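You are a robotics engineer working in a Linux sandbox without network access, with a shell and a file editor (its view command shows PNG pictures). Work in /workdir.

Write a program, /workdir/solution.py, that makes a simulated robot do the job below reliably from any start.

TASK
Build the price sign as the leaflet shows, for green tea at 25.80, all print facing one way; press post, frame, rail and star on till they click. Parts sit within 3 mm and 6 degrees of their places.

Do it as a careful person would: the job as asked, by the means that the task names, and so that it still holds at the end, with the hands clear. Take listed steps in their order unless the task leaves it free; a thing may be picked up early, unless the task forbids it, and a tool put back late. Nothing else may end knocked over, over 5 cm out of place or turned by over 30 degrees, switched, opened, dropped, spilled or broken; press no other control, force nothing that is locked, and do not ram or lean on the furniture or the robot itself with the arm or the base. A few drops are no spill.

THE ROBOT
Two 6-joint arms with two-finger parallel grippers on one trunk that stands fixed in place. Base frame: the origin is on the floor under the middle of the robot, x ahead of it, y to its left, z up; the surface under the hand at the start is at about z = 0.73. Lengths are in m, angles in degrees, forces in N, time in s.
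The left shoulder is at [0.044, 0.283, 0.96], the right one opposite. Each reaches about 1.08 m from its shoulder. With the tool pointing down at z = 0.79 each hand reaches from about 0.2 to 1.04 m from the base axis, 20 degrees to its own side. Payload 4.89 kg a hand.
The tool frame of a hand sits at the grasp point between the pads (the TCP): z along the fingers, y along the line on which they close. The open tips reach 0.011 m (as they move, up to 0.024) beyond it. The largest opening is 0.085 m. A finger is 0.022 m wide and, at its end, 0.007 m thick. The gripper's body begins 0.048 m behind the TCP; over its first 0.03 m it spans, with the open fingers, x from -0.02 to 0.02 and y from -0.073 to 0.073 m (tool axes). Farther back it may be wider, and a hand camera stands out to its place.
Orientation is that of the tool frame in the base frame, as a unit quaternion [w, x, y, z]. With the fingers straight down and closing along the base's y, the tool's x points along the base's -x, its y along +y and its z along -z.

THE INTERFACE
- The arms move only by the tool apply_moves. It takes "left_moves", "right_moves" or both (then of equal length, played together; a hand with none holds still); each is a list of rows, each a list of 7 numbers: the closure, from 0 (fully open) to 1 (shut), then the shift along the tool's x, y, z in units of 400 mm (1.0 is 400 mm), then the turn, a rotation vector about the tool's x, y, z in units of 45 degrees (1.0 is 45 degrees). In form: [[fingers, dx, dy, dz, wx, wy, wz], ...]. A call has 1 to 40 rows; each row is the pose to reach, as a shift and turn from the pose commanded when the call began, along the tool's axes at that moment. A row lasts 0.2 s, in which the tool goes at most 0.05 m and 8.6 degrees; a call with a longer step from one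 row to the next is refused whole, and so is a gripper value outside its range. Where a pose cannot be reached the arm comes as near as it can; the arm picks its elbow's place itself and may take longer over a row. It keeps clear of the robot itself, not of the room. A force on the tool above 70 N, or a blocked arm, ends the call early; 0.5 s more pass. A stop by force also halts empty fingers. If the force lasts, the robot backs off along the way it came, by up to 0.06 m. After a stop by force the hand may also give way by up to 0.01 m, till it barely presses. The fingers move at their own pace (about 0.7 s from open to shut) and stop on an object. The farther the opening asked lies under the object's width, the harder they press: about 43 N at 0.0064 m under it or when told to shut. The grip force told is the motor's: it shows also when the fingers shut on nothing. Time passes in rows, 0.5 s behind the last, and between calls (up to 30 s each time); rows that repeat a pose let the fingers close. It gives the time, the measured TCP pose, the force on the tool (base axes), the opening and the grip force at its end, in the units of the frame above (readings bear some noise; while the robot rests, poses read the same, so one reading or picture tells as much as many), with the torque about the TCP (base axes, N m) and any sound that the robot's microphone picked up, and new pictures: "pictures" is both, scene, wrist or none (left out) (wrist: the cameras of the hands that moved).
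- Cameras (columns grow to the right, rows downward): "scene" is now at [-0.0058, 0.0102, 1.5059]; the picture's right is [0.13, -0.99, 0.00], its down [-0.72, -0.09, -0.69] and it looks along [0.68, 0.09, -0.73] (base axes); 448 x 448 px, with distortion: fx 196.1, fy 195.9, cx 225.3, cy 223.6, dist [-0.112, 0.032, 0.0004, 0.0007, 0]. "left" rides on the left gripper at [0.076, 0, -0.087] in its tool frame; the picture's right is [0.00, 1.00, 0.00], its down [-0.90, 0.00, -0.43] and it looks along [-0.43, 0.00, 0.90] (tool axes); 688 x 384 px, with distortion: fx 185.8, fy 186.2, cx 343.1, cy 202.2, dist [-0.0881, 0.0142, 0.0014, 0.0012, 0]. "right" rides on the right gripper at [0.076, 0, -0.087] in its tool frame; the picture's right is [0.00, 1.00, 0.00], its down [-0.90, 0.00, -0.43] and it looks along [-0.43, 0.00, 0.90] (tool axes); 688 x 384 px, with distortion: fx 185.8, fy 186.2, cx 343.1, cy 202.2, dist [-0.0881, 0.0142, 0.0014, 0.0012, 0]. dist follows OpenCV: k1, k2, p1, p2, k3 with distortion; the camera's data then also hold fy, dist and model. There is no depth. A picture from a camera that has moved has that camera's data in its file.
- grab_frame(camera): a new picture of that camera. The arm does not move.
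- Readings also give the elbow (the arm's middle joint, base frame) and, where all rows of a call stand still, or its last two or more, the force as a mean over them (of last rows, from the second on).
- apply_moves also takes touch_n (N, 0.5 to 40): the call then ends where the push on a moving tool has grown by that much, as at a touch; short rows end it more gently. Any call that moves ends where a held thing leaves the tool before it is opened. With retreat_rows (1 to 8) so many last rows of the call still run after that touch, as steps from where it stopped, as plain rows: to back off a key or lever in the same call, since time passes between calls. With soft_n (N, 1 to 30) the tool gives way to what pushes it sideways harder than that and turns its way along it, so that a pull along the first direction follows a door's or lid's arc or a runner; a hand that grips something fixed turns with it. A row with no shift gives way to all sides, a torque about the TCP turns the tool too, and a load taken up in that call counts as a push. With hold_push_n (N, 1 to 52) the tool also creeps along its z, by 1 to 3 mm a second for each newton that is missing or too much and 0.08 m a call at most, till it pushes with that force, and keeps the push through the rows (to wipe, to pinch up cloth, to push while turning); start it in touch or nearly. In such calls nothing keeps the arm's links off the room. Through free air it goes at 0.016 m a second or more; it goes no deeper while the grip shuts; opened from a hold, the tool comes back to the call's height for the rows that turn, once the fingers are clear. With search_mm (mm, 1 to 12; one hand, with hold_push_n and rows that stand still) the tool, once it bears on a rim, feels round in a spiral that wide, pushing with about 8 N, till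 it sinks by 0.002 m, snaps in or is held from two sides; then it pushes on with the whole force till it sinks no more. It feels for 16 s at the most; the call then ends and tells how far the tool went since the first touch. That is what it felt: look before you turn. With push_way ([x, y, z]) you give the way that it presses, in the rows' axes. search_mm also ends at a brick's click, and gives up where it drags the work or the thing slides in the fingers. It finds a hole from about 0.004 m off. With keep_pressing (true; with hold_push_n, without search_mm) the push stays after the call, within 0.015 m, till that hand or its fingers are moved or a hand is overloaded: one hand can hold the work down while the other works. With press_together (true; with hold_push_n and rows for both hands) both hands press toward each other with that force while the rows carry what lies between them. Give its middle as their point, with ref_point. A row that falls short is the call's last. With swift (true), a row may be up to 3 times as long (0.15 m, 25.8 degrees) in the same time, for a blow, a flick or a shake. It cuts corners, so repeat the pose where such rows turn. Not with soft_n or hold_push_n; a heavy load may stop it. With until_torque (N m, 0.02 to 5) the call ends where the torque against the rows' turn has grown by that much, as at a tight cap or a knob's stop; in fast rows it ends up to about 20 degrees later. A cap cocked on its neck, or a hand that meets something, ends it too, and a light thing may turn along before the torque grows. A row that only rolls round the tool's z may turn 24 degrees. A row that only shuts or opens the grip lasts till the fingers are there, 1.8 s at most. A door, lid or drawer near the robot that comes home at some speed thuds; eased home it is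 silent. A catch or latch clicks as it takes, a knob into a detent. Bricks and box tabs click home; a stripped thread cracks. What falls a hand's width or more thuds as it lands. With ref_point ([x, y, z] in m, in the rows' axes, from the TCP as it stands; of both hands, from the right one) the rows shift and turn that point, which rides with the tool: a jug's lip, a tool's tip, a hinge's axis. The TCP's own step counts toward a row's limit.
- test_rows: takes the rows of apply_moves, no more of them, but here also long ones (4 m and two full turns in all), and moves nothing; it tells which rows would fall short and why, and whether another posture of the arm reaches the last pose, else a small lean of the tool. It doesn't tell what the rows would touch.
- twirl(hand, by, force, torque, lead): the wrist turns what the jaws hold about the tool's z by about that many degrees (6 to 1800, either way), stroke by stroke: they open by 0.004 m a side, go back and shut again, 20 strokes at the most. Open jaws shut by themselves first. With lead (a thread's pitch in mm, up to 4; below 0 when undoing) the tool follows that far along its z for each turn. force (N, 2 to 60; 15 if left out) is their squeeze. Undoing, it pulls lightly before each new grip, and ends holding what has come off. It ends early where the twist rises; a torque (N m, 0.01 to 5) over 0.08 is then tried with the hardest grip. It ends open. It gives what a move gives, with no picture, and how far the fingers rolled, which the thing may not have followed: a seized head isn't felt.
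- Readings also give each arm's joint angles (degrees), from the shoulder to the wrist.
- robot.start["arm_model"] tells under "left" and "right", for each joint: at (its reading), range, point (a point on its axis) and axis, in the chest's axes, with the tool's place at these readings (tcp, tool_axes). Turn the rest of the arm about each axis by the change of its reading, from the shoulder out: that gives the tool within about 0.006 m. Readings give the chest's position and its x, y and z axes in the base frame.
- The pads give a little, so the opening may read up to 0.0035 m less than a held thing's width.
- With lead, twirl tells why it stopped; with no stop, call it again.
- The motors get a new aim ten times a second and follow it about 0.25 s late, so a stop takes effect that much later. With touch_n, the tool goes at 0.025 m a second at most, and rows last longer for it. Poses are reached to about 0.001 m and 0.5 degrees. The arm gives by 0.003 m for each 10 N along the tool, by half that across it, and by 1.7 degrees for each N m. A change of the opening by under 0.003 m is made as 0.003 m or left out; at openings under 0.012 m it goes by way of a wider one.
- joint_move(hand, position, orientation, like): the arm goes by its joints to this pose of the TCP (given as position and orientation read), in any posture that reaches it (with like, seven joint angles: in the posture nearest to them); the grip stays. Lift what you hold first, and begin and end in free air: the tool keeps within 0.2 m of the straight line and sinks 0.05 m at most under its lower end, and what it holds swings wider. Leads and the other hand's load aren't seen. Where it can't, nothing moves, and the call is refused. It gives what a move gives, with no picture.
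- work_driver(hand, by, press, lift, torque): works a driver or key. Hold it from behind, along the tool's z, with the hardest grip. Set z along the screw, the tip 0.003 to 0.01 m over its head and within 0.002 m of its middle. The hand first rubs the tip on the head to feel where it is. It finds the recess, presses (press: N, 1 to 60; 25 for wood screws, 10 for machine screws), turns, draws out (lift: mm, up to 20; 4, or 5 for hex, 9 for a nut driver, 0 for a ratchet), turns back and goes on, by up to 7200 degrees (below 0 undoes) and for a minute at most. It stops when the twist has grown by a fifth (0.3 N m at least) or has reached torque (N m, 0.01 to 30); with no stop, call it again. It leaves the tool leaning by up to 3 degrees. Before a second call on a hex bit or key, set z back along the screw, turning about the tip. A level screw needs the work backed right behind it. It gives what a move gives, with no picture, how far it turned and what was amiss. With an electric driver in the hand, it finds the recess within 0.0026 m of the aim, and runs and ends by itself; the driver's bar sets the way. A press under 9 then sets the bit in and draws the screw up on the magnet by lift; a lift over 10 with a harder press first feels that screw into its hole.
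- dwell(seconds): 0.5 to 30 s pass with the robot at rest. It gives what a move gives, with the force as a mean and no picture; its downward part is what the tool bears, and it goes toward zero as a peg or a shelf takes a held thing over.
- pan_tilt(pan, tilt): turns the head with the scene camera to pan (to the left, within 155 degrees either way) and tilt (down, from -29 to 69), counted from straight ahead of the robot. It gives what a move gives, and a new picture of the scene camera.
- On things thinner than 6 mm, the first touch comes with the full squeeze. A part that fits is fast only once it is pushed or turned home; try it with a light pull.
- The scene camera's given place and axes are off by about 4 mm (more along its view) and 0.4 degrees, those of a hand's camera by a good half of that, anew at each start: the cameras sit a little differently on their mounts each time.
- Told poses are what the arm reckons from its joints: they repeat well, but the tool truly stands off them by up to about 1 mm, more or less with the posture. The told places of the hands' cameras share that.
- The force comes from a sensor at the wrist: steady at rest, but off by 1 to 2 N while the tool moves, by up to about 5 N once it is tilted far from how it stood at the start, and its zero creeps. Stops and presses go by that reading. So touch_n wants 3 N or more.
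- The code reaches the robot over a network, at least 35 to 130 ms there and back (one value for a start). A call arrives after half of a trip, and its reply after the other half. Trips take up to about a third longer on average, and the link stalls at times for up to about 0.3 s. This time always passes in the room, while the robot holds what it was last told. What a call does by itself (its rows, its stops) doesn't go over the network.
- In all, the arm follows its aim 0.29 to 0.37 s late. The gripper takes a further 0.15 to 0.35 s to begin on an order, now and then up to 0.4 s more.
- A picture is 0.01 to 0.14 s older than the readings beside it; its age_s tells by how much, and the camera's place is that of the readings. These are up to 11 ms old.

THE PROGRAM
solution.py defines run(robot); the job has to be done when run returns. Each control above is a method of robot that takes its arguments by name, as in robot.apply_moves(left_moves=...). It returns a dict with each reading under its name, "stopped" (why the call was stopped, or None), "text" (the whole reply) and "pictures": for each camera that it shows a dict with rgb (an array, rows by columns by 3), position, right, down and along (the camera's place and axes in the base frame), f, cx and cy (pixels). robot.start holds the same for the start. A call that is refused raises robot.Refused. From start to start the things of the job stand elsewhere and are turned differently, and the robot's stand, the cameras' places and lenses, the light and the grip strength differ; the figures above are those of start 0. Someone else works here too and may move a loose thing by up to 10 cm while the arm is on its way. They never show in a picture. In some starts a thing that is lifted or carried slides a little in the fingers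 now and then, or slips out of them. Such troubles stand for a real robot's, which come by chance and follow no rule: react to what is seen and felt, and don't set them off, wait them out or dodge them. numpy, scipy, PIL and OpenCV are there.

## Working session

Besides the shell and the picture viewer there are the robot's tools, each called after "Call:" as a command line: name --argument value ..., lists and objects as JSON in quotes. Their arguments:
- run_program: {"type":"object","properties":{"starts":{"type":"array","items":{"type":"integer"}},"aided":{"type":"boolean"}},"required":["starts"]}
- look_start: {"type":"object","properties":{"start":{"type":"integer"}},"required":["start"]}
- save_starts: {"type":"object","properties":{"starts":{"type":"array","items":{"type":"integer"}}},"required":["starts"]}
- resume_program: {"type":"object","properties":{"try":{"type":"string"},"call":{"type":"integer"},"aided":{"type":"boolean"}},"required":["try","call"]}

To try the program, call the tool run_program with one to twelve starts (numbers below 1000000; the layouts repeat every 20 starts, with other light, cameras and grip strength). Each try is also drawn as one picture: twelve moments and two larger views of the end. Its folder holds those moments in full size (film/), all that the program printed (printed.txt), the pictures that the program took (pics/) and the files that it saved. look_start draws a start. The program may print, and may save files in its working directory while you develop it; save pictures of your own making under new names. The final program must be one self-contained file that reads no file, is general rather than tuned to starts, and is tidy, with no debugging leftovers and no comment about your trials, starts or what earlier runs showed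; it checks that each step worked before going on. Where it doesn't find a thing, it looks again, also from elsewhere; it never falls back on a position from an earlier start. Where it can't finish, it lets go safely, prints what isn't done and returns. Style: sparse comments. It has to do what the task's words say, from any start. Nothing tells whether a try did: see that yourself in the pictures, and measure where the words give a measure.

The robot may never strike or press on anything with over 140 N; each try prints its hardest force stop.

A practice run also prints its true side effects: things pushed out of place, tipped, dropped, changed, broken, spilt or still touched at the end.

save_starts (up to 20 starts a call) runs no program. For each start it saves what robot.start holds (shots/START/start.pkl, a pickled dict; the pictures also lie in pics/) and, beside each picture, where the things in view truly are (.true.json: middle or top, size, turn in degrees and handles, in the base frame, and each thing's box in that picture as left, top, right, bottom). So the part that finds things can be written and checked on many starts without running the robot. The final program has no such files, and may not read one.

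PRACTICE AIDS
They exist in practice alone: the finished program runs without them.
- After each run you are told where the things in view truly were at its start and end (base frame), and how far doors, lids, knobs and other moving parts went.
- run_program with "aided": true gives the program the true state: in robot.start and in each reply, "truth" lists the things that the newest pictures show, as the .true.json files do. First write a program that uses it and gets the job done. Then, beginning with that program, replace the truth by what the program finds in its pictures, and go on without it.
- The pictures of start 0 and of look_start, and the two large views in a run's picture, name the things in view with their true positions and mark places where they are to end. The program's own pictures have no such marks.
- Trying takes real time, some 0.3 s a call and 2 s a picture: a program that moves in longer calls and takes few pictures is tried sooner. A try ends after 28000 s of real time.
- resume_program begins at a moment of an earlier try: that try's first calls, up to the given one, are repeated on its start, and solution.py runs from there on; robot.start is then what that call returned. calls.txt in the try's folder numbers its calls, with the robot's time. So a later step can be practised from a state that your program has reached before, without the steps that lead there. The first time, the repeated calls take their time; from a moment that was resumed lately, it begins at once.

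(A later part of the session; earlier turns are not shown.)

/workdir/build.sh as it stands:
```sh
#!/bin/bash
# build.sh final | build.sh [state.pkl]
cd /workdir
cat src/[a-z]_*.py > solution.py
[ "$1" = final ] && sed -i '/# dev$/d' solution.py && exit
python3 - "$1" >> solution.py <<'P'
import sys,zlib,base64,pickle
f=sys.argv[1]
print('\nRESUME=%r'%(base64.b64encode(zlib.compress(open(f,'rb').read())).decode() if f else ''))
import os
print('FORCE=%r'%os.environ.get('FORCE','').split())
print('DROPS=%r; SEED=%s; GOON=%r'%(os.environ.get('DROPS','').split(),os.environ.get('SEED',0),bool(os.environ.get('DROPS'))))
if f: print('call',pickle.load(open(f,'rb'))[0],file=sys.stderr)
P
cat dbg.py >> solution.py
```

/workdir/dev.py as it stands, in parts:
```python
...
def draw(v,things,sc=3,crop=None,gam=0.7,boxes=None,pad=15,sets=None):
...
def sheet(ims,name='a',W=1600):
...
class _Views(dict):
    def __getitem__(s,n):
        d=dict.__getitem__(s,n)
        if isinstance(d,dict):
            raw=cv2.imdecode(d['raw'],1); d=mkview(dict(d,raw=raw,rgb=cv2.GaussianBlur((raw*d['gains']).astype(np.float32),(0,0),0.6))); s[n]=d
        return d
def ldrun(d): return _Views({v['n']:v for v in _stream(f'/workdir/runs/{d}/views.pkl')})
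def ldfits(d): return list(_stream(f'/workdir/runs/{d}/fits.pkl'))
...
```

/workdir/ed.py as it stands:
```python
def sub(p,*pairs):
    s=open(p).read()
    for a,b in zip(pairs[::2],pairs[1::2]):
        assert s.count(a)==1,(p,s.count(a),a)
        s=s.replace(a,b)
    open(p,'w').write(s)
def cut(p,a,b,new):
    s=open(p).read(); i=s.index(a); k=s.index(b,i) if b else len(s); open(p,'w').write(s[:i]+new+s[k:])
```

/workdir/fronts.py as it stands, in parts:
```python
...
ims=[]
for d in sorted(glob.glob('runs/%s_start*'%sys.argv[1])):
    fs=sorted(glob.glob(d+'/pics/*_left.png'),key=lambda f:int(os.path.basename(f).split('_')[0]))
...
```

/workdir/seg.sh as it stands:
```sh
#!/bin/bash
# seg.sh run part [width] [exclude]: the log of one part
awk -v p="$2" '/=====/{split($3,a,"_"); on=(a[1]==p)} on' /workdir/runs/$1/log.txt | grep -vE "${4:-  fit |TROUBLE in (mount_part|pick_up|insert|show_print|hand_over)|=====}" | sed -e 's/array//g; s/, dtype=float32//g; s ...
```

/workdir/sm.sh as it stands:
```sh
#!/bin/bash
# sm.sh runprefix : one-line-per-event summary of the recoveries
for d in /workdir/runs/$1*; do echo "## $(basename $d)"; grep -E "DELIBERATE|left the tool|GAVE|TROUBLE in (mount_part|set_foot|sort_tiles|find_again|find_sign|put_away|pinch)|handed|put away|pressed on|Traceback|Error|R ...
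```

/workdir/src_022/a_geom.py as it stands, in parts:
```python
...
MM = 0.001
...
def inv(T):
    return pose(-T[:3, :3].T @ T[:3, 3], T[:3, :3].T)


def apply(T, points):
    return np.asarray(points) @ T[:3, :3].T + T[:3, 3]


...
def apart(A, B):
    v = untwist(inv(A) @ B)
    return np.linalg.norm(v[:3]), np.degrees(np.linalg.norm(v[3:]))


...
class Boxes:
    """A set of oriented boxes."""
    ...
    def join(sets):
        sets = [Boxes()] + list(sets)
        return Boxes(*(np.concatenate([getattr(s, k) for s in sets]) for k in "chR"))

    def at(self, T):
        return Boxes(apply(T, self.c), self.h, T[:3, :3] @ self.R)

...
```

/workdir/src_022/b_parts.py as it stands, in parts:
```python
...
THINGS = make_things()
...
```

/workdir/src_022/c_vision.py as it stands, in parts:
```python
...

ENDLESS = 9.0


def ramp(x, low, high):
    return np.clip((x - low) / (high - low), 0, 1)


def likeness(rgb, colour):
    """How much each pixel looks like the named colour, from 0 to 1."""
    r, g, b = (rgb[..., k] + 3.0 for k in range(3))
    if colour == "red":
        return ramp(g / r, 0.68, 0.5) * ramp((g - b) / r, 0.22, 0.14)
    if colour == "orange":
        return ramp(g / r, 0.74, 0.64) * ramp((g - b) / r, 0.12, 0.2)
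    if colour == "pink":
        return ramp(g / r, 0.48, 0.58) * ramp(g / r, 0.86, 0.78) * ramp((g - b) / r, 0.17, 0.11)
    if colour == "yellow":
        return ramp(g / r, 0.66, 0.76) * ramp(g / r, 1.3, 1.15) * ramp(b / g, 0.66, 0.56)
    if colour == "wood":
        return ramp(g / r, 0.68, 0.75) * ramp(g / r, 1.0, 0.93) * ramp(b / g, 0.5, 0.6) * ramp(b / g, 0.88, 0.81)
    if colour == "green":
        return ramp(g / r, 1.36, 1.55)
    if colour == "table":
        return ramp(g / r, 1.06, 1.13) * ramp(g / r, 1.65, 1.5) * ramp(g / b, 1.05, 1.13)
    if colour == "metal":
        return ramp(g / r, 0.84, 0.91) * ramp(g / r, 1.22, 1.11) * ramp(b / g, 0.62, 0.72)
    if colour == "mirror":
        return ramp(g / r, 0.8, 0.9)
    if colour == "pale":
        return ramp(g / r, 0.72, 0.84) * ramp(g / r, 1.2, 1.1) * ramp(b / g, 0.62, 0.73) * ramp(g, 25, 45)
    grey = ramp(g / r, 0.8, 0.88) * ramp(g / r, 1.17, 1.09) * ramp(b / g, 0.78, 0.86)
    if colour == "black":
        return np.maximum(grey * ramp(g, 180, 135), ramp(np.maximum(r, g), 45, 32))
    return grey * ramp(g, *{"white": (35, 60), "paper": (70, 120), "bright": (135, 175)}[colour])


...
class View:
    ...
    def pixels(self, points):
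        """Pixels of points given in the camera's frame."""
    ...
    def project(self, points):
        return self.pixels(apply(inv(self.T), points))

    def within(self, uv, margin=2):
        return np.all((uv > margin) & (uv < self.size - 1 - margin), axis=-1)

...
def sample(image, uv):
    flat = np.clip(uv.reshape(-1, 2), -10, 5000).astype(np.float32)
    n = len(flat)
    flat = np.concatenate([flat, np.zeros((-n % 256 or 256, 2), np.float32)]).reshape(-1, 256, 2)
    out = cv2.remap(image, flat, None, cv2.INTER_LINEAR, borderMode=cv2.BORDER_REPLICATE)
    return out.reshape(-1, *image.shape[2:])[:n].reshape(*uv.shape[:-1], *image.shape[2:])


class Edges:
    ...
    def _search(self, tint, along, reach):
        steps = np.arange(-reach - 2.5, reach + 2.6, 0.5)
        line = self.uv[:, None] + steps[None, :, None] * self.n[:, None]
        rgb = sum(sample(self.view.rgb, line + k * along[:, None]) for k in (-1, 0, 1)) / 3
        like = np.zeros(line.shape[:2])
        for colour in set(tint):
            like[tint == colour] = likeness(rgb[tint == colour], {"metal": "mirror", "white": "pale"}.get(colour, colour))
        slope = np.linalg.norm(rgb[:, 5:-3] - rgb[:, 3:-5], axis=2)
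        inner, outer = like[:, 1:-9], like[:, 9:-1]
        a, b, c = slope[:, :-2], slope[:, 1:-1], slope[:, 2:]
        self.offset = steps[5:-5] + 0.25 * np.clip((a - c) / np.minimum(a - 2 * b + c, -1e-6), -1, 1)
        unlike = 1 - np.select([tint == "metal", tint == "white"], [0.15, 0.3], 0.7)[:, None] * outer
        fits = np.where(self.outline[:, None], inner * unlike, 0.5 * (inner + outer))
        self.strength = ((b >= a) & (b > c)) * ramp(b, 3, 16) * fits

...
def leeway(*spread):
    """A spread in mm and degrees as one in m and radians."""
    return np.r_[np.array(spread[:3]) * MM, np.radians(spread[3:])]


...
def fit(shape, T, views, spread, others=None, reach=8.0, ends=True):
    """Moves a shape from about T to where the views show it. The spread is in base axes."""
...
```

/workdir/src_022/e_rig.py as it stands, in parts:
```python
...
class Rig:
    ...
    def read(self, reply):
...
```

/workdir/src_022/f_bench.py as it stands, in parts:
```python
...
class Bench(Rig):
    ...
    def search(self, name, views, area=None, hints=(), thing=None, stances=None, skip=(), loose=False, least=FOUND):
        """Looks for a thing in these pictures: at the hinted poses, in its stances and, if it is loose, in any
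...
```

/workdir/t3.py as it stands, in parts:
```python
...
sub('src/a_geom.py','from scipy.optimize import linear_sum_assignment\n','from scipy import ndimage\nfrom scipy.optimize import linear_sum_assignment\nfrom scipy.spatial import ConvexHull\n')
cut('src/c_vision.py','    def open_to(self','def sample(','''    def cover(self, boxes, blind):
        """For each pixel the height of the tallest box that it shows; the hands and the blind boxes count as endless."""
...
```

View /workdir/v/a.png

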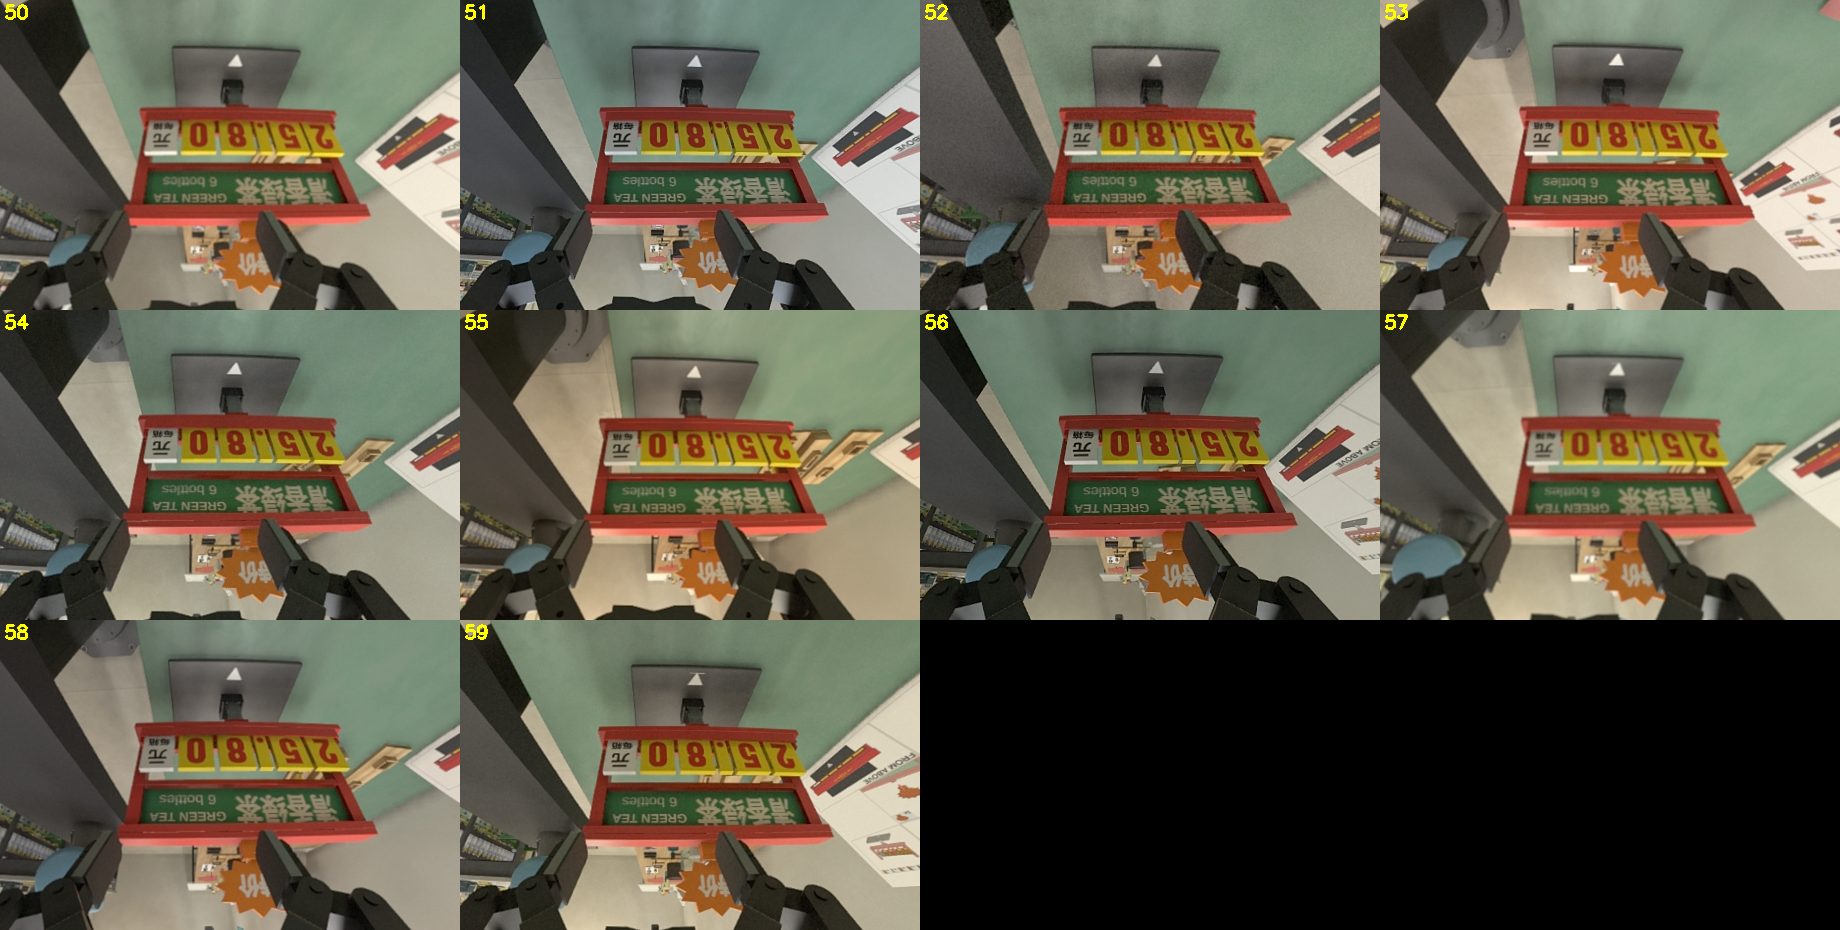

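```bash
cd /workdir && ./seg.sh 022_start53 . 150 'TROUBLE in (mount_part|pick_up|insert|show_print|hand_over)' | grep -v "^\[1[0-5]" | awk '{k=$1 $3} k!=p{print} {p=k}' | tail -14; cat > posts.py <<'E'
import sys,re
exec(open('dev.py').read())
ims=[]
for d in sorted(sum((glob.glob('runs/%s_start*'%r) for r in sys.argv[1:]),[])):
    run=d[5:]; L=open(d+'/log.txt').read().split('\n')
    i=[k for k,l in enumerate(L) if 'shows post True' in l][-1]; n=int(re.search(r'post@(\d+)',L[i-1]).group(1))
    v=ldrun(run)[n]; c=v.project(apply(v.poses['post'],(0,0,0.04))).astype(int)
    im=(255*(v.raw/255.)**0.7).astype(np.uint8)[max(c[1]-45,0):c[1]+45,max(c[0]-35,0):c[0]+35]
    im=cv2.resize(im[::-1,::-1],None,fx=2,fy=2); cv2.putText(im,run.split('start')[1],(2,14),0,0.5,(255,255,0),1); ims.append(im)
sheet(ims,W=1450)
E
python3 posts.py 021 022
```

```text
[190]   fit .@55:0.17 frame@55:0.76 .@56:0.07 frame@56:0.71 [-0.1 -0.   0.4 -0.  -0.   0.1] [ 0.1 -0.1  0.8  0.  -0.  -0. ] [-0.3  0.2  1.5  0.  -0.  
[194]   fit .@57:0.28 frame@57:0.72 .@58:0.56 frame@58:0.71 [-0.1 -0.3  0.2 -0.1  0.1  0.3] [ 0.5 -0.1  0.1  0.1 -0.  -0. ] [-0.4  0.   1.5  0.  -0.  
[194]   fit .@57:0.29 frame@57:0.74 .@58:0.53 frame@58:0.71 [ 0.2  0.1  0.3 -0.1 -0.1  0. ] [ 0.8 -0.1 -0.3  0.1 -0.  -0. ] [-0.6  0.3  1.7  0.  -0.1 
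[194]   fit .@57:0.28 frame@57:0.74 .@58:0.56 frame@58:0.71 [ 0.2  0.2  0.3 -0.1 -0.1  0. ] [ 0.8 -0.1 -0.4  0.1 -0.1 -0. ] [-0.6  0.3  1.7 -0.  -0.1 
[194]   fit .@57:0.29 frame@57:0.72 .@58:0.56 frame@58:0.71 [ 0.2 -0.1  0.3 -0.1 -0.   0.1] [ 0.8 -0.1 -0.3  0.1 -0.1 -0. ] [-0.5  0.2  1.6  0.  -0.1 
[198]   fit .@59:0.26 frame@59:0.76 .@60:0.23 frame@60:0.72 [ 0.2  0.2  0.6 -0.  -0.1  0. ] [-0.4 -0.1  1.9  0.1  0.  -0. ] [-0.4  0.4  1.7 -0.  -0.  
[198]   fit .@59:0.28 frame@59:0.76 .@60:0.18 frame@60:0.72 [ 0.2  0.3  0.6 -0.  -0.1  0. ] [-0.5 -0.1  1.8  0.1  0.1 -0. ] [-0.5  0.4  1.7 -0.  -0.  
[198]   fit .@59:0.16 frame@59:0.76 .@60:0.24 frame@60:0.72 [ 0.2  0.   0.4 -0.  -0.1  0.1] [ 0.2 -0.1  2.5  0.1 -0.1 -0. ] [-0.5  0.3  1.6 -0.  -0.1 
[198]   fit .@59:0.27 frame@59:0.77 .@60:0.25 frame@60:0.72 [ 0.2  0.3  0.6 -0.  -0.1  0. ] [-0.2 -0.1  1.5  0.1  0.1 -0. ] [-0.5  0.4  1.7 -0.  -0.  
[198]   fit .@59:0.28 frame@59:0.76 .@60:0.18 frame@60:0.73 [ 0.2  0.3  0.6 -0.  -0.1  0. ] [-0.5 -0.1  1.7  0.1  0.1 -0. ] [-0.5  0.4  1.7 -0.  -0.  
[198]   fit .@59:0.27 frame@59:0.76 .@60:0.26 frame@60:0.72 [ 0.1  0.3  0.6 -0.  -0.1  0. ] [-0.2 -0.1  1.5  0.1  0.  -0. ] [-0.4  0.5  1.7 -0.  -0.  
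[202] touch . off goal [0.12 0.   0.17] force [ 0.1 -0.1 -0.1] width 6.1 True
[205]   fit .@61:0.53 [-0.4 -0.2 -0.6  0.6 -0.7  0. ]
[205] shows . True [491.3  65.8 857.6] yaw 180.0 lean 0.2
```

View /workdir/v/a.png

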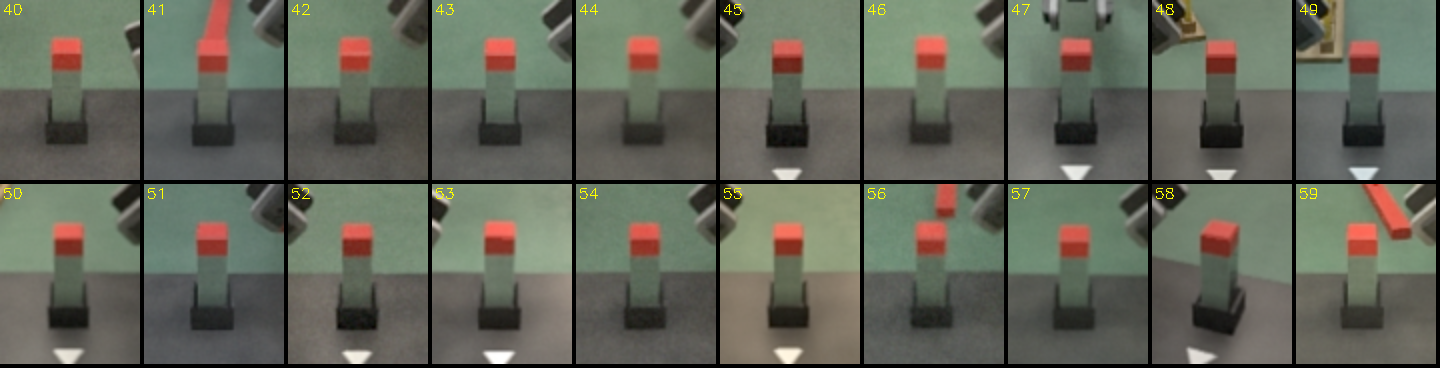

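```bash
cd /workdir && cat > /tmp/a.py <<'E'
exec(open('dev.py').read())
V=ldrun('022_start53'); F=ldfits('022_start53'); ims=[]
for n in (55,56,57,58,59,60):
    fs=[f for f in F if any(i[0]==n for i in f)]
    v=V[n]
    ims.append(draw(v,[(THINGS[nm].shape,v.T@C) for k,nm,_,C in fs[0] if k==n and nm=='.'],4,'auto',pad=20))
    C=[C for k,nm,_,C in fs[0] if k==n and nm=='.'][0]
    P=np.array([(0,y,z) for y in (-3,) for z in (5,12,30,38)])*MM
    print(n,np.round(sample(v.rgb,v.pixels(apply(C,P)))).tolist(),np.round(likeness(sample(v.rgb,v.pixels(apply(C,P))),'yellow'),1))
sheet(ims)
E
python3 /tmp/a.py
```

```text
55 [[106.0, 68.0, 14.0], [104.0, 65.0, 13.0], [48.0, 36.0, 11.0], [37.0, 30.0, 15.0]] [0. 0. 1. 1.]
56 [[117.0, 24.0, 16.0], [160.0, 39.0, 31.0], [61.0, 41.0, 7.0], [30.0, 19.0, 15.0]] [0.  0.  0.3 0. ]
57 [[110.0, 70.0, 14.0], [107.0, 67.0, 12.0], [53.0, 39.0, 11.0], [38.0, 29.0, 15.0]] [0.  0.  0.9 1. ]
58 [[143.0, 41.0, 22.0], [88.0, 62.0, 6.0], [73.0, 51.0, 9.0], [27.0, 19.0, 15.0]] [0.  0.5 0.5 0. ]
59 [[100.0, 67.0, 11.0], [104.0, 67.0, 12.0], [51.0, 38.0, 11.0], [39.0, 29.0, 13.0]] [0.2 0.  0.9 1. ]
60 [[113.0, 33.0, 13.0], [155.0, 40.0, 33.0], [63.0, 43.0, 2.0], [36.0, 26.0, 19.0]] [0.  0.  0.4 0. ]
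```

View /workdir/v/a.png

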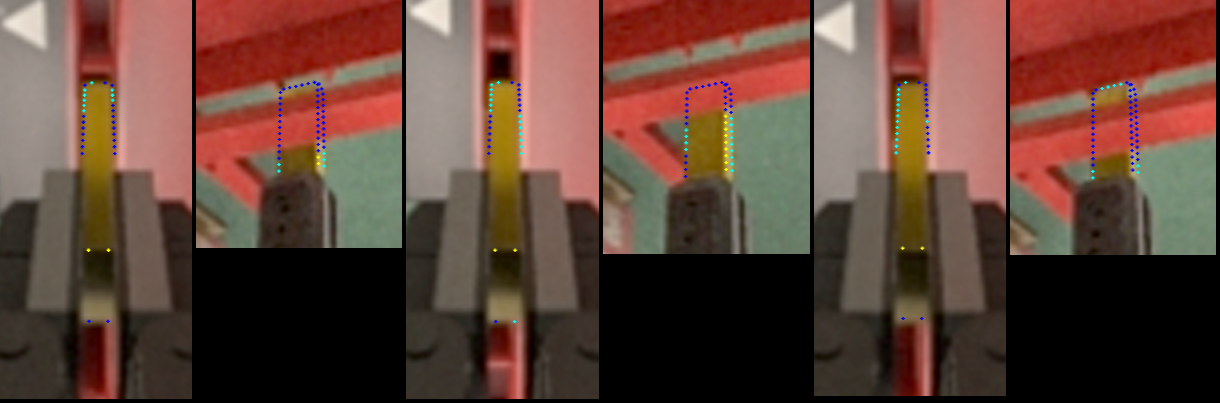

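```bash
cd /workdir && cat > /tmp/e.py <<'E'
from ed import *
sub('src/c_vision.py','''    if colour == "wood":
''','''    if colour == "ochre":
        return np.maximum(likeness(rgb, "yellow"), ramp(g / r, 0.5, 0.58) * ramp(b / g, 0.42, 0.3))
    if colour == "wood":
''','''            like[tint == colour] = likeness(rgb[tint == colour], {"metal": "mirror", "white": "pale"}.get(colour, colour))
''','''            like[tint == colour] = likeness(rgb[tint == colour], AT_EDGES.get(colour, colour))
''','''ENDLESS = 9.0
''','''ENDLESS = 9.0
AT_EDGES = {"metal": "mirror", "white": "pale", "yellow": "ochre"}
''')
E
python3 /tmp/e.py; cat > /tmp/a.py <<'E'
exec(open('dev.py').read())
rows={'rack':[], 'own':[], 'witness':[]}
for run in ['022_start53','022_start51','022_start55','022_start57','021_start45','021_start48','021_start40']:
    V=ldrun(run); F=ldfits(run); done=set(); R=[]
    for f in F:
        for k,(n,name,_,C) in enumerate(f):
            if name in '2 5 . 8 0'.split() and n not in done and (len(f)==1 or (len(f)==4 and f[1][1]=='frame')):
                done.add(n); v=V[n]; others=Boxes.join(THINGS[m].shape.boxes.at(P) for m,P in v.poses.items() if m!=name)
                q=[]
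                for c in ('yellow','ochre'):
                    AT_EDGES['yellow']=c
                    T,qq=fit(THINGS[name].shape,v.T@C,[v],leeway(.5,.5,.5,.3,.3,.3),others,3.0); q+=[qq[0],T]
                rows['rack' if len(f)==1 else 'own' if k==0 else 'witness'].append((q[0],q[2],apart(q[1],q[3])[0]*1e3))
for k,r in rows.items():
    r=np.array(r); r=r[~np.isnan(r).any(1)]; print(k,len(r),'old p2/10/50',np.percentile(r[:,0],[2,10,50]).round(2),'new',np.percentile(r[:,1],[2,10,50]).round(2),'worst change %.2f'%(r[:,1]-r[:,0]).min(),'shift max %.2f'%r[:,2].max())
E
OMP_NUM_THREADS=1 python3 /tmp/a.py
```

```text
rack 110 old p2/10/50 [0.52 0.55 0.75] new [0.51 0.56 0.75] worst change -0.08 shift max 0.06
own 83 old p2/10/50 [0.16 0.27 0.69] new [0.51 0.62 0.81] worst change -0.07 shift max 0.34
witness 83 old p2/10/50 [0.14 0.65 0.87] new [0.33 0.75 0.89] worst change -0.01 shift max 0.43
```

```bash
cd /workdir; DROPS='post? frame? . yuan card rail star' SEED=7 ./build.sh && python3 -c "import ast;ast.parse(open('solution.py').read())"
```

```text
(no output)
```

Call:
run_program --starts '[60,62,63,67,69,74]' --aided true

```text
start 60: the program ran to its end; ended at 1574 s after 791 calls; force stops 0; side effects: none; picture: runs/023_start60/film.png
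truly, at the start (base frame, m): sign foot middle [0.565, 0.104, 0.746], turned -90.0 degrees; figure eight tile middle [0.636, -0.098, 0.768], turned -89.0 degrees; point tile middle [0.638, -0.206, 0.768], turned -89.0 degrees; figure two tile middle [0.639, -0.26, 0.768], turned -89.0 degrees; figure zero tile middle [0.692, -0.118, 0.79], turned -89.0 degrees; white currency tile middle [0.694, -0.176, 0.79], turned -89.0 degrees; figure five tile middle [0.696, -0.292, 0.79], turned -89.0 degrees; green tea card middle [0.678, 0.402, 0.766], turned -88.0 degrees; sign post middle [0.771, -0.007, 0.745], turned 96.0 degrees; sign frame middle [0.789, 0.28, 0.813], turned -105.0 degrees; top rail middle [0.571, 0.392, 0.743], turned -90.0 degrees; orange star middle [0.805, -0.17, 0.772], turned -84.0 degrees; figure nine tile middle [0.695, -0.234, 0.79], turned -89.0 degrees; figure six tile middle [0.641, -0.314, 0.768], turned -89.0 degrees; frame rest middle [0.789, 0.28, 0.747], turned -105.0 degrees; figure three tile middle [0.637, -0.152, 0.768], turned -89.0 degrees
truly, at the end (base frame, m): sign foot middle [0.419, 0.021, 0.746], turned 180.0 degrees; figure eight tile middle [0.409, 0.037, 0.856], turned 180.0 degrees; point tile middle [0.44, 0.037, 0.856], turned 180.0 degrees; figure two tile middle [0.513, 0.037, 0.856], turned 180.0 degrees; figure zero tile middle [0.366, 0.037, 0.856], turned 180.0 degrees; white currency tile middle [0.324, 0.037, 0.856], turned 180.0 degrees; figure five tile middle [0.47, 0.037, 0.856], turned 180.0 degrees; green tea card middle [0.42, 0.007, 0.918], turned 180.0 degrees; sign post middle [0.419, 0.021, 0.779], turned 0.0 degrees; sign frame middle [0.419, 0.021, 0.874], turned 180.0 degrees; top rail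 middle [0.419, 0.007, 0.953], turned 180.0 degrees; orange star middle [0.419, 0.007, 0.987], turned 179.0 degrees; peach tea card middle [0.629, 0.4, 0.766], turned -88.0 degrees; figure six tile middle [0.64, -0.315, 0.768], turned -88.0 degrees; card rack middle [0.654, 0.401, 0.742], turned -88.0 degrees; cup holder middle [0.595, -0.595, 0.745], turned -90.0 degrees

start 62: the program ran to its end; ended at 1144 s after 636 calls; force stops 0; side effects: none; picture: runs/023_start62/film.png
truly, at the start (base frame, m): sign foot middle [0.625, -0.013, 0.746], turned -145.0 degrees; figure eight tile middle [0.645, -0.192, 0.768], turned -92.0 degrees; point tile middle [0.642, -0.3, 0.768], turned -92.0 degrees; figure two tile middle [0.64, -0.354, 0.768], turned -92.0 degrees; figure zero tile middle [0.7, -0.215, 0.79], turned -92.0 degrees; white currency tile middle [0.699, -0.273, 0.79], turned -92.0 degrees; figure five tile middle [0.695, -0.389, 0.79], turned -92.0 degrees; green tea card middle [0.68, 0.278, 0.766], turned -86.0 degrees; sign post middle [0.825, 0.003, 0.74], turned -96.0 degrees; sign frame middle [0.8, 0.284, 0.813], turned -87.0 degrees; top rail middle [0.566, 0.285, 0.743], turned -95.0 degrees; orange star middle [0.811, -0.319, 0.772], turned -73.0 degrees; figure six tile middle [0.639, -0.408, 0.768], turned -92.0 degrees; figure nine tile middle [0.697, -0.331, 0.79], turned -92.0 degrees; figure three tile middle [0.643, -0.246, 0.768], turned -92.0 degrees; peach tea card middle [0.63, 0.274, 0.766], turned -86.0 degrees
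truly, at the end (base frame, m): sign foot middle [0.447, 0.0, 0.746], turned -180.0 degrees; figure eight tile middle [0.435, 0.015, 0.856], turned -180.0 degrees; point tile middle [0.467, 0.016, 0.856], turned -180.0 degrees; figure two tile middle [0.54, 0.016, 0.856], turned -180.0 degrees; figure zero tile middle [0.392, 0.015, 0.856], turned -180.0 degrees; white currency tile middle [0.351, 0.015, 0.856], turned -180.0 degrees; figure five tile middle [0.498, 0.016, 0.856], turned -180.0 degrees; green tea card middle [0.446, -0.015, 0.918], turned -180.0 degrees; sign post middle [0.447, 0.0, 0.779], turned -90.0 degrees; sign frame middle [0.447, 0.0, 0.874], turned -180.0 degrees; top rail middle [0.447, -0.014, 0.953], turned 0.0 degrees; orange star middle [0.447, -0.014, 0.987], turned -180.0 degrees; figure six tile middle [0.637, -0.408, 0.768], turned -91.0 degrees; peach tea card middle [0.63, 0.274, 0.766], turned -86.0 degrees; figure nine tile middle [0.695, -0.33, 0.79], turned -91.0 degrees; figure three tile middle [0.641, -0.246, 0.768], turned -91.0 degrees

start 63: the program ran to its end; ended at 1443 s after 727 calls; force stops 0; side effects: none; picture: runs/023_start63/film.png
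truly, at the start (base frame, m): sign foot middle [0.664, 0.111, 0.746], turned -96.0 degrees; figure eight tile middle [0.606, -0.046, 0.768], turned -79.0 degrees; point tile middle [0.627, -0.152, 0.768], turned -79.0 degrees; figure two tile middle [0.637, -0.205, 0.768], turned -79.0 degrees; figure zero tile middle [0.665, -0.055, 0.79], turned -79.0 degrees; white currency tile middle [0.676, -0.112, 0.79], turned -79.0 degrees; figure five tile middle [0.699, -0.226, 0.79], turned -79.0 degrees; green tea card middle [0.714, 0.398, 0.766], turned -82.0 degrees; sign post middle [0.849, 0.133, 0.74], turned 76.0 degrees; sign frame middle [0.812, 0.321, 0.813], turned -91.0 degrees; top rail middle [0.577, 0.392, 0.743], turned -84.0 degrees; orange star middle [0.827, -0.169, 0.772], turned -90.0 degrees; peach tea card middle [0.665, 0.391, 0.766], turned -82.0 degrees; figure nine tile middle [0.687, -0.169, 0.79], turned -79.0 degrees; figure three tile middle [0.616, -0.099, 0.768], turned -79.0 degrees; figure six tile middle [0.648, -0.258, 0.768], turned -79.0 degrees
truly, at the end (base frame, m): sign foot middle [0.42, 0.12, 0.746], turned 180.0 degrees; figure eight tile middle [0.409, 0.136, 0.856], turned 179.0 degrees; point tile middle [0.441, 0.135, 0.856], turned 179.0 degrees; figure two tile middle [0.514, 0.135, 0.856], turned 180.0 degrees; figure zero tile middle [0.367, 0.136, 0.856], turned 179.0 degrees; white currency tile middle [0.324, 0.137, 0.856], turned 179.0 degrees; figure five tile middle [0.472, 0.135, 0.856], turned 179.0 degrees; green tea card middle [0.42, 0.106, 0.918], turned 179.0 degrees; sign post middle [0.42, 0.12, 0.779], turned -1.0 degrees; sign frame middle [0.42, 0.12, 0.874], turned 179.0 degrees; top rail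 middle [0.42, 0.106, 0.953], turned 179.0 degrees; orange star middle [0.553, -0.067, 0.735], turned 173.0 degrees; peach tea card middle [0.665, 0.391, 0.766], turned -82.0 degrees; figure six tile middle [0.642, -0.258, 0.768], turned -80.0 degrees
gave up star the star is lost
Stopped: the star is lost. Not fitted: star.

start 67: the program ran to its end; ended at 1070 s after 589 calls; force stops 0; side effects: none; picture: runs/023_start67/film.png
truly, at the start (base frame, m): sign foot middle [0.726, 0.077, 0.746], turned 37.0 degrees; figure eight tile middle [0.59, -0.134, 0.768], turned -86.0 degrees; point tile middle [0.598, -0.242, 0.768], turned -86.0 degrees; figure two tile middle [0.602, -0.295, 0.768], turned -86.0 degrees; figure zero tile middle [0.647, -0.151, 0.79], turned -86.0 degrees; white currency tile middle [0.652, -0.209, 0.79], turned -86.0 degrees; figure five tile middle [0.66, -0.324, 0.79], turned -86.0 degrees; green tea card middle [0.675, 0.331, 0.766], turned -87.0 degrees; sign post middle [0.726, -0.083, 0.74], turned 60.0 degrees; sign frame middle [0.784, 0.359, 0.813], turned -99.0 degrees; top rail middle [0.569, 0.299, 0.743], turned 93.0 degrees; orange star middle [0.815, -0.194, 0.772], turned -83.0 degrees; figure nine tile middle [0.656, -0.266, 0.79], turned -86.0 degrees; figure six tile middle [0.606, -0.349, 0.768], turned -86.0 degrees; figure three tile middle [0.594, -0.188, 0.768], turned -86.0 degrees; peach tea card middle [0.625, 0.328, 0.766], turned -87.0 degrees
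truly, at the end (base frame, m): sign foot middle [0.426, 0.029, 0.746], turned -179.0 degrees; figure eight tile middle [0.415, 0.045, 0.856], turned -179.0 degrees; point tile middle [0.446, 0.045, 0.856], turned -179.0 degrees; figure two tile middle [0.519, 0.046, 0.856], turned -179.0 degrees; figure zero tile middle [0.372, 0.044, 0.856], turned -179.0 degrees; white currency tile middle [0.331, 0.044, 0.856], turned -179.0 degrees; figure five tile middle [0.477, 0.045, 0.856], turned -179.0 degrees; green tea card middle [0.426, 0.015, 0.918], turned -179.0 degrees; sign post middle [0.426, 0.029, 0.779], turned -89.0 degrees; sign frame middle [0.426, 0.029, 0.874], turned -179.0 degrees; top rail middle [0.426, 0.015, 0.953], turned -179.0 degrees; orange star middle [0.426, 0.015, 0.987], turned -179.0 degrees; figure six tile middle [0.605, -0.349, 0.768], turned -86.0 degrees; peach tea card middle [0.626, 0.328, 0.766], turned -87.0 degrees; figure nine tile middle [0.655, -0.266, 0.79], turned -86.0 degrees; figure three tile middle [0.593, -0.188, 0.768], turned -86.0 degrees

start 69: the program ran to its end; ended at 1645 s after 859 calls; force stops 0; side effects: none; picture: runs/023_start69/film.png
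truly, at the start (base frame, m): sign foot middle [0.588, 0.004, 0.746], turned -85.0 degrees; figure eight tile middle [0.489, -0.144, 0.768], turned -88.0 degrees; point tile middle [0.492, -0.252, 0.768], turned -88.0 degrees; figure two tile middle [0.493, -0.306, 0.768], turned -88.0 degrees; figure zero tile middle [0.545, -0.163, 0.79], turned -88.0 degrees; white currency tile middle [0.547, -0.221, 0.79], turned -88.0 degrees; figure five tile middle [0.55, -0.337, 0.79], turned -88.0 degrees; green tea card middle [0.59, 0.329, 0.766], turned -92.0 degrees; sign post middle [0.538, 0.146, 0.74], turned -149.0 degrees; sign frame middle [0.683, 0.311, 0.813], turned -94.0 degrees; top rail middle [0.464, 0.278, 0.743], turned 89.0 degrees; orange star middle [0.648, -0.316, 0.772], turned -98.0 degrees; figure nine tile middle [0.549, -0.279, 0.79], turned -88.0 degrees; figure six tile middle [0.495, -0.36, 0.768], turned -88.0 degrees; tile rack middle [0.52, -0.251, 0.752], turned -88.0 degrees; post rack middle [0.653, -0.282, 0.742], turned -98.0 degrees
truly, at the end (base frame, m): sign foot middle [0.45, 0.007, 0.746], turned -180.0 degrees; figure eight tile middle [0.439, 0.023, 0.856], turned 180.0 degrees; point tile middle [0.47, 0.023, 0.856], turned 180.0 degrees; figure two tile middle [0.543, 0.023, 0.856], turned -179.0 degrees; figure zero tile middle [0.396, 0.023, 0.856], turned -180.0 degrees; white currency tile middle [0.355, 0.023, 0.856], turned -179.0 degrees; figure five tile middle [0.5, 0.023, 0.856], turned -180.0 degrees; green tea card middle [0.482, 0.118, 0.732], turned 179.0 degrees; sign post middle [0.45, 0.007, 0.779], turned 0.0 degrees; sign frame middle [0.45, 0.007, 0.874], turned 180.0 degrees; top rail middle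 [0.45, -0.007, 0.953], turned -180.0 degrees; orange star middle [0.45, -0.007, 0.987], turned 180.0 degrees; figure six tile middle [0.494, -0.36, 0.768], turned -88.0 degrees; figure nine tile middle [0.548, -0.279, 0.79], turned -88.0 degrees; peach tea card middle [0.54, 0.33, 0.766], turned -91.0 degrees; figure three tile middle [0.489, -0.198, 0.768], turned -88.0 degrees
gave up card no way to take the card
In doubt: the print of the card was not seen on the sign's front.

start 74: the program ran to its end; ended at 1569 s after 748 calls; force stops 0; side effects: none; picture: runs/023_start74/film.png
truly, at the start (base frame, m): sign foot middle [0.637, 0.041, 0.746], turned 14.0 degrees; figure eight tile middle [0.657, -0.132, 0.768], turned -113.0 degrees; point tile middle [0.614, -0.231, 0.768], turned -113.0 degrees; figure two tile middle [0.593, -0.28, 0.768], turned -113.0 degrees; figure zero tile middle [0.7, -0.173, 0.79], turned -113.0 degrees; white currency tile middle [0.677, -0.226, 0.79], turned -113.0 degrees; figure five tile middle [0.631, -0.333, 0.79], turned -113.0 degrees; green tea card middle [0.678, 0.325, 0.766], turned -91.0 degrees; sign post middle [0.849, -0.041, 0.74], turned -99.0 degrees; sign frame middle [0.768, 0.343, 0.813], turned -87.0 degrees; top rail middle [0.569, 0.37, 0.743], turned -89.0 degrees; orange star middle [0.795, -0.2, 0.772], turned -90.0 degrees; figure nine tile middle [0.654, -0.28, 0.79], turned -113.0 degrees; figure six tile middle [0.571, -0.33, 0.768], turned -113.0 degrees; tile rack middle [0.64, -0.242, 0.752], turned -113.0 degrees; figure three tile middle [0.635, -0.181, 0.768], turned -113.0 degrees
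truly, at the end (base frame, m): sign foot middle [0.445, 0.024, 0.746], turned 180.0 degrees; figure eight tile middle [0.434, 0.04, 0.856], turned 180.0 degrees; point tile middle [0.465, 0.04, 0.856], turned 180.0 degrees; figure two tile middle [0.54, 0.039, 0.856], turned 180.0 degrees; figure zero tile middle [0.392, 0.04, 0.856], turned 180.0 degrees; white currency tile middle [0.473, -0.01, 0.758], turned -75.0 degrees; figure five tile middle [0.497, 0.04, 0.856], turned 180.0 degrees; green tea card middle [0.445, 0.01, 0.918], turned 180.0 degrees; sign post middle [0.445, 0.024, 0.779], turned 0.0 degrees; sign frame middle [0.445, 0.024, 0.874], turned 180.0 degrees; top rail middle [0.445, 0.009, 0.953], turned 180.0 degrees; orange star middle [0.445, 0.009, 0.987], turned 180.0 degrees; figure six tile middle [0.569, -0.329, 0.768], turned -114.0 degrees; peach tea card middle [0.628, 0.325, 0.766], turned -91.0 degrees; figure nine tile middle [0.652, -0.279, 0.79], turned -114.0 degrees; card rack middle [0.653, 0.325, 0.742], turned -91.0 degrees
gave up yuan the yuan is not where it was
In doubt: the print of the yuan was not seen on the sign's front.
```

```bash
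cd /workdir; ./sm.sh 023 1000; echo; ./seg.sh 023_start63 star 190 | tail -22
```

```text
## 023_start60
[26] SLIP;[114] DROP frame;[171] the grip on the frame missed [(None, None), (0.008, 0.0348), (0.008, 0.0348)];[171] the grip on the frame missed;[181] the grip on the frame missed [(None, None), (0.008, 0.0348), (0.008, 0.0348)];[181] the grip on the frame missed;[191] the grip on the frame missed [(None, None), (0.008, 0.0348), (0.008, 0.0348)];[191] the grip on the frame missed;[196] put away;[231] the grip on the frame missed [(None, None), (0.008, 0.0352), (0.008, 0.0352)];[231] the grip on the frame missed;[244] ho;[275] DROP .;[319] ho;[332] ho;[384] SLIP;[426] ho;[504] DROP yuan;[550] ho;[578] DROP card;[605] SLIP;[648] ho;[677] DROP rail;[717] ho;[745] DROP star;

## 023_start62
[41] the foot is not where it was;[106] DROP post;[190] DROP .;[341] DROP yuan;[384] ho;[397] ho;[425] DROP card;[471] ho;[498] DROP rail;[537] ho;[574] DROP star;[612] ho;

## 023_start63
[65] SLIP;[142] DROP .;[182] ho;[311] DROP yuan;[355] ho;[390] DROP card;[439] DROP rail;[495] DROP star;[536] the star is lost;[536] the star is lost;[571] the star is lost;[571] the star is lost;[606] the star is lost;[606] the star is lost;[632] the star is not where it was;[664] the star is lost;[664] the star is lost;[695] the star is lost;[695] the star is lost;[727] the star is lost;[727] the star is lost;[727] GAVE UP star the star is lost;

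## 023_start67
[97] search post;[141] DROP .;[291] DROP yuan;[329] ho;[382] DROP card;[426] ho;[455] DROP rail;[492] ho;[520] DROP star;[565] ho;

## 023_start69
[80] ho;[112] search post;[121] the post does not show in the hand;[142] search post;[152] search post;[153] the post does not go in;[175] search post;[185] search post;[186] the post does not go in;[191] put away;[273] DROP .;[306] the print on the . cannot be read;[316] the print on the . cannot be read;[326] the print on the . cannot be read;[331] put away;[350] the . is not where it was;[392] ho;[405] ho;[532] DROP yuan;[574] ho;[588] ho;[619] DROP card;[639] no way to take the card;[652] no way to take the card;[665] no way to take the card;[678] no way to take the card;[691] no way to take the card;[704] no way to take the card;[717] no way to take the card;[717] GAVE UP card no way to take the card;[728] DROP rail;[765] ho;[793] DROP star;[836] ho;

## 023_start74
[80] ho;[145] DROP .;[187] ho;[323] DROP yuan;[374] the grip on the yuan missed [(0.0853, 0.0257), (0.0853, 0.0), (0.0853, 0.026)];[374] the grip on the yuan missed;[415] the yuan is not where it was;[440] the yuan is not where it was;[457] the yuan is not where it was;[489] the grip on the yuan missed [(0.0853, 0.0257), (0.0853, 0.0), (0.0853, 0.026)];[489] the grip on the yuan missed;[524] the grip on the yuan missed [(0.08, 0.0853), (0.0, 0.0853), (0.0809, 0.0853)];[524] the grip on the yuan missed;[543] the yuan is not where it was;[543] GAVE UP yuan the yuan is not where it was;[555] DROP card;[595] ho;[624] DROP rail;[664] ho;[697] DROP star;


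[650] search star [ 0.28  0.32  0.35  0.25  0.24  0.21  0.25  0.24 -0.3  -0.32 -0.33 -0.33 -0.43 -0.35] None
[664] search star rack [1.13 1.39 0.59 1.18 0.83 0.36 0.45] [ 827.  -134.1  742.3] yaw -89.7 lean 0.1 truth [0.826, -0.134, 0.742] -90.0
[664] search star [ 0.27  0.38  0.21  0.19  0.18  0.21  0.17  0.2  -0.42 -0.32 -0.35 -0.47 -0.47 -0.48] None
[664] TROUBLE in find_again the star is lost
[664] TROUBLE in find_again the star is lost
[672] search star rack [1.13 1.39 0.62 0.47 0.53 0.67 0.54] [ 826.4 -134.3  743.3] yaw -89.8 lean 0.1 truth [0.826, -0.134, 0.742] -90.0
[672] search star [ 0.28  0.31  0.34  0.31  0.29  0.23  0.2   0.23 -0.34 -0.36 -0.33 -0.38 -0.39 -0.4 ] None
[681] search star rack [1.18 1.44 0.63 0.69 0.46 0.55 0.48] [ 826.6 -134.4  743. ] yaw -89.8 lean 0.1 truth [0.826, -0.134, 0.742] -90.0
[681] search star [ 0.28  0.33  0.47  0.25  0.24  0.26  0.18  0.18 -0.19 -0.24 -0.19 -0.19 -0.32 -0.29] None
[695] search star rack [1.14 1.41 0.62 1.18 0.45 0.88 0.41] [ 826.7 -134.2  742.7] yaw -89.9 lean 0.2 truth [0.826, -0.134, 0.742] -90.0
[695] search star [ 0.28  0.34  0.26  0.26  0.24  0.22  0.23  0.24 -0.1  -0.11 -0.14 -0.15 -0.17 -0.19] None
[695] TROUBLE in find_again the star is lost
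[695] TROUBLE in find_again the star is lost
[704] search star rack [1.22 1.43 0.59 0.56 0.54 0.52 0.45] [ 826.9 -134.3  742.6] yaw -89.8 lean 0.2 truth [0.826, -0.134, 0.742] -90.0
[704] search star [0.27 0.39 0.29 0.31 0.25 0.24 0.26 0.23 0.24 0.23 0.21 0.21 0.19 0.15] None
[713] search star rack [1.17 1.41 0.6  0.45 0.88 0.55 0.33] [ 826.8 -134.4  742.6] yaw -89.7 lean 0.2 truth [0.826, -0.134, 0.742] -90.0
[713] search star [ 0.27  0.35  0.24  0.2   0.2   0.26  0.23  0.18 -0.02 -0.02  0.    0.11  0.13 -0.06] None
[727] search star rack [1.14 1.38 0.53 1.14 0.48 0.8  0.36] [ 826.9 -134.3  742.3] yaw -89.7 lean 0.2 truth [0.826, -0.134, 0.742] -90.0
[727] search star [ 0.27  0.36  0.21  0.15  0.18  0.19  0.17  0.18 -0.38 -0.46 -0.5  -0.51 -0.55 -0.55] None
[727] TROUBLE in find_again the star is lost
[727] TROUBLE in find_again the star is lost
[727] GAVE UP star the star is lost
```

```bash
cd /workdir && ./seg.sh 023_start63 star 170 | grep -v "star rack" | head -12;  cat > /tmp/a.py <<'E'
exec(open('dev.py').read())
V=ldrun('023_start63'); ims=[]
P=np.array([0.553,-0.067,0.735])
for n in sorted(V):
    d=dict.__getitem__(V,n)
    if 496<d['call']<=572:
        v=V[n]; uv=v.project(P[None])[0]
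        if v.within(uv) and apply(inv(v.T),P)[2]>0:
            c=uv.astype(int); im=(255*(v.raw/255.)**0.7).astype(np.uint8)[max(c[1]-40,0):c[1]+40,max(c[0]-45,0):c[0]+45]
            im=cv2.resize(im,None,fx=2,fy=2); cv2.putText(im,'%d'%n,(2,14),0,0.5,(255,255,0),1); ims.append(im)
            px=sample(v.rgb,v.project(P[None]+[[0.02,0,0],[-0.02,0,0]])); print(n,d['call'],px.round().tolist(),likeness(px,'orange').round(1))
            if len(ims)>=16: break
sheet(ims,W=1500)
E
python3 /tmp/a.py
```

```text
[486] refit star 0.57 [ 827.1 -169.4  772.5] yaw -89.9 lean 0.0 truth [0.827, -0.169, 0.772] -90.0
[489] refit star 0.63 [ 826.6 -169.4  772.7] yaw -90.0 lean 0.0 truth [0.827, -0.169, 0.772] -90.0
[492] took star right cost 0.00 open 26 width 6.1 [ 0.2 -0.9  0.8]
[495] DELIBERATE DROP star [0.54 0.02 0.95]
[496] TRUTH moved orange star [0.541, 0.022, 0.982] -153.0 -> [0.553, -0.067, 0.737] 173.0 93
[496]    reply {} None [] {'heard': 'thud'}
[498] TROUBLE in travel the star has left the right hand
[511] search star [ 0.3   0.27  0.27  0.27  0.22  0.3   0.23  0.23  0.77  0.21  0.22  0.1   0.05 -0.05] None
[522] search star [0.28 0.27 0.28 0.25 0.21 0.18 0.17 0.17 0.21 0.51 0.11 0.13 0.1  0.07] None
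[536] search star [ 0.28  0.27  0.25  0.2   0.19  0.14  0.15  0.15 -0.22 -0.22 -0.33 -0.38 -0.43 -0.48] None
[536] TROUBLE in find_again the star is lost
[536] TROUBLE in find_again the star is lost
137 504 [[138.0, 84.0, 39.0], [191.0, 136.0, 80.0]] [1.  0.2]
138 506 [[187.0, 127.0, 76.0], [189.0, 128.0, 79.0]] [0.6 0.5]
139 509 [[177.0, 106.0, 64.0], [173.0, 109.0, 71.0]] [1. 1.]
140 511 [[181.0, 135.0, 91.0], [182.0, 114.0, 57.0]] [0. 1.]
141 515 [[124.0, 74.0, 34.0], [180.0, 121.0, 70.0]] [1.  0.6]
142 517 [[156.0, 100.0, 56.0], [94.0, 34.0, 20.0]] [0.9 0.3]
143 520 [[183.0, 112.0, 70.0], [177.0, 129.0, 94.0]] [1.  0.1]
144 522 [[181.0, 121.0, 68.0], [182.0, 113.0, 54.0]] [0.6 1. ]
145 524 [[22.0, 42.0, 20.0], [24.0, 44.0, 21.0]] [0. 0.]
146 526 [[190.0, 118.0, 63.0], [189.0, 126.0, 77.0]] [1.  0.7]
147 528 [[167.0, 108.0, 58.0], [36.0, 34.0, 27.0]] [0.9 0. ]
148 531 [[181.0, 151.0, 106.0], [181.0, 145.0, 97.0]] [0. 0.]
149 533 [[179.0, 129.0, 92.0], [179.0, 132.0, 94.0]] [0.1 0. ]
150 535 [[179.0, 120.0, 82.0], [178.0, 138.0, 104.0]] [0.6 0. ]
151 539 [[116.0, 64.0, 25.0], [189.0, 127.0, 73.0]] [1.  0.6]
152 541 [[155.0, 101.0, 57.0], [90.0, 26.0, 14.0]] [0.8 0. ]
```

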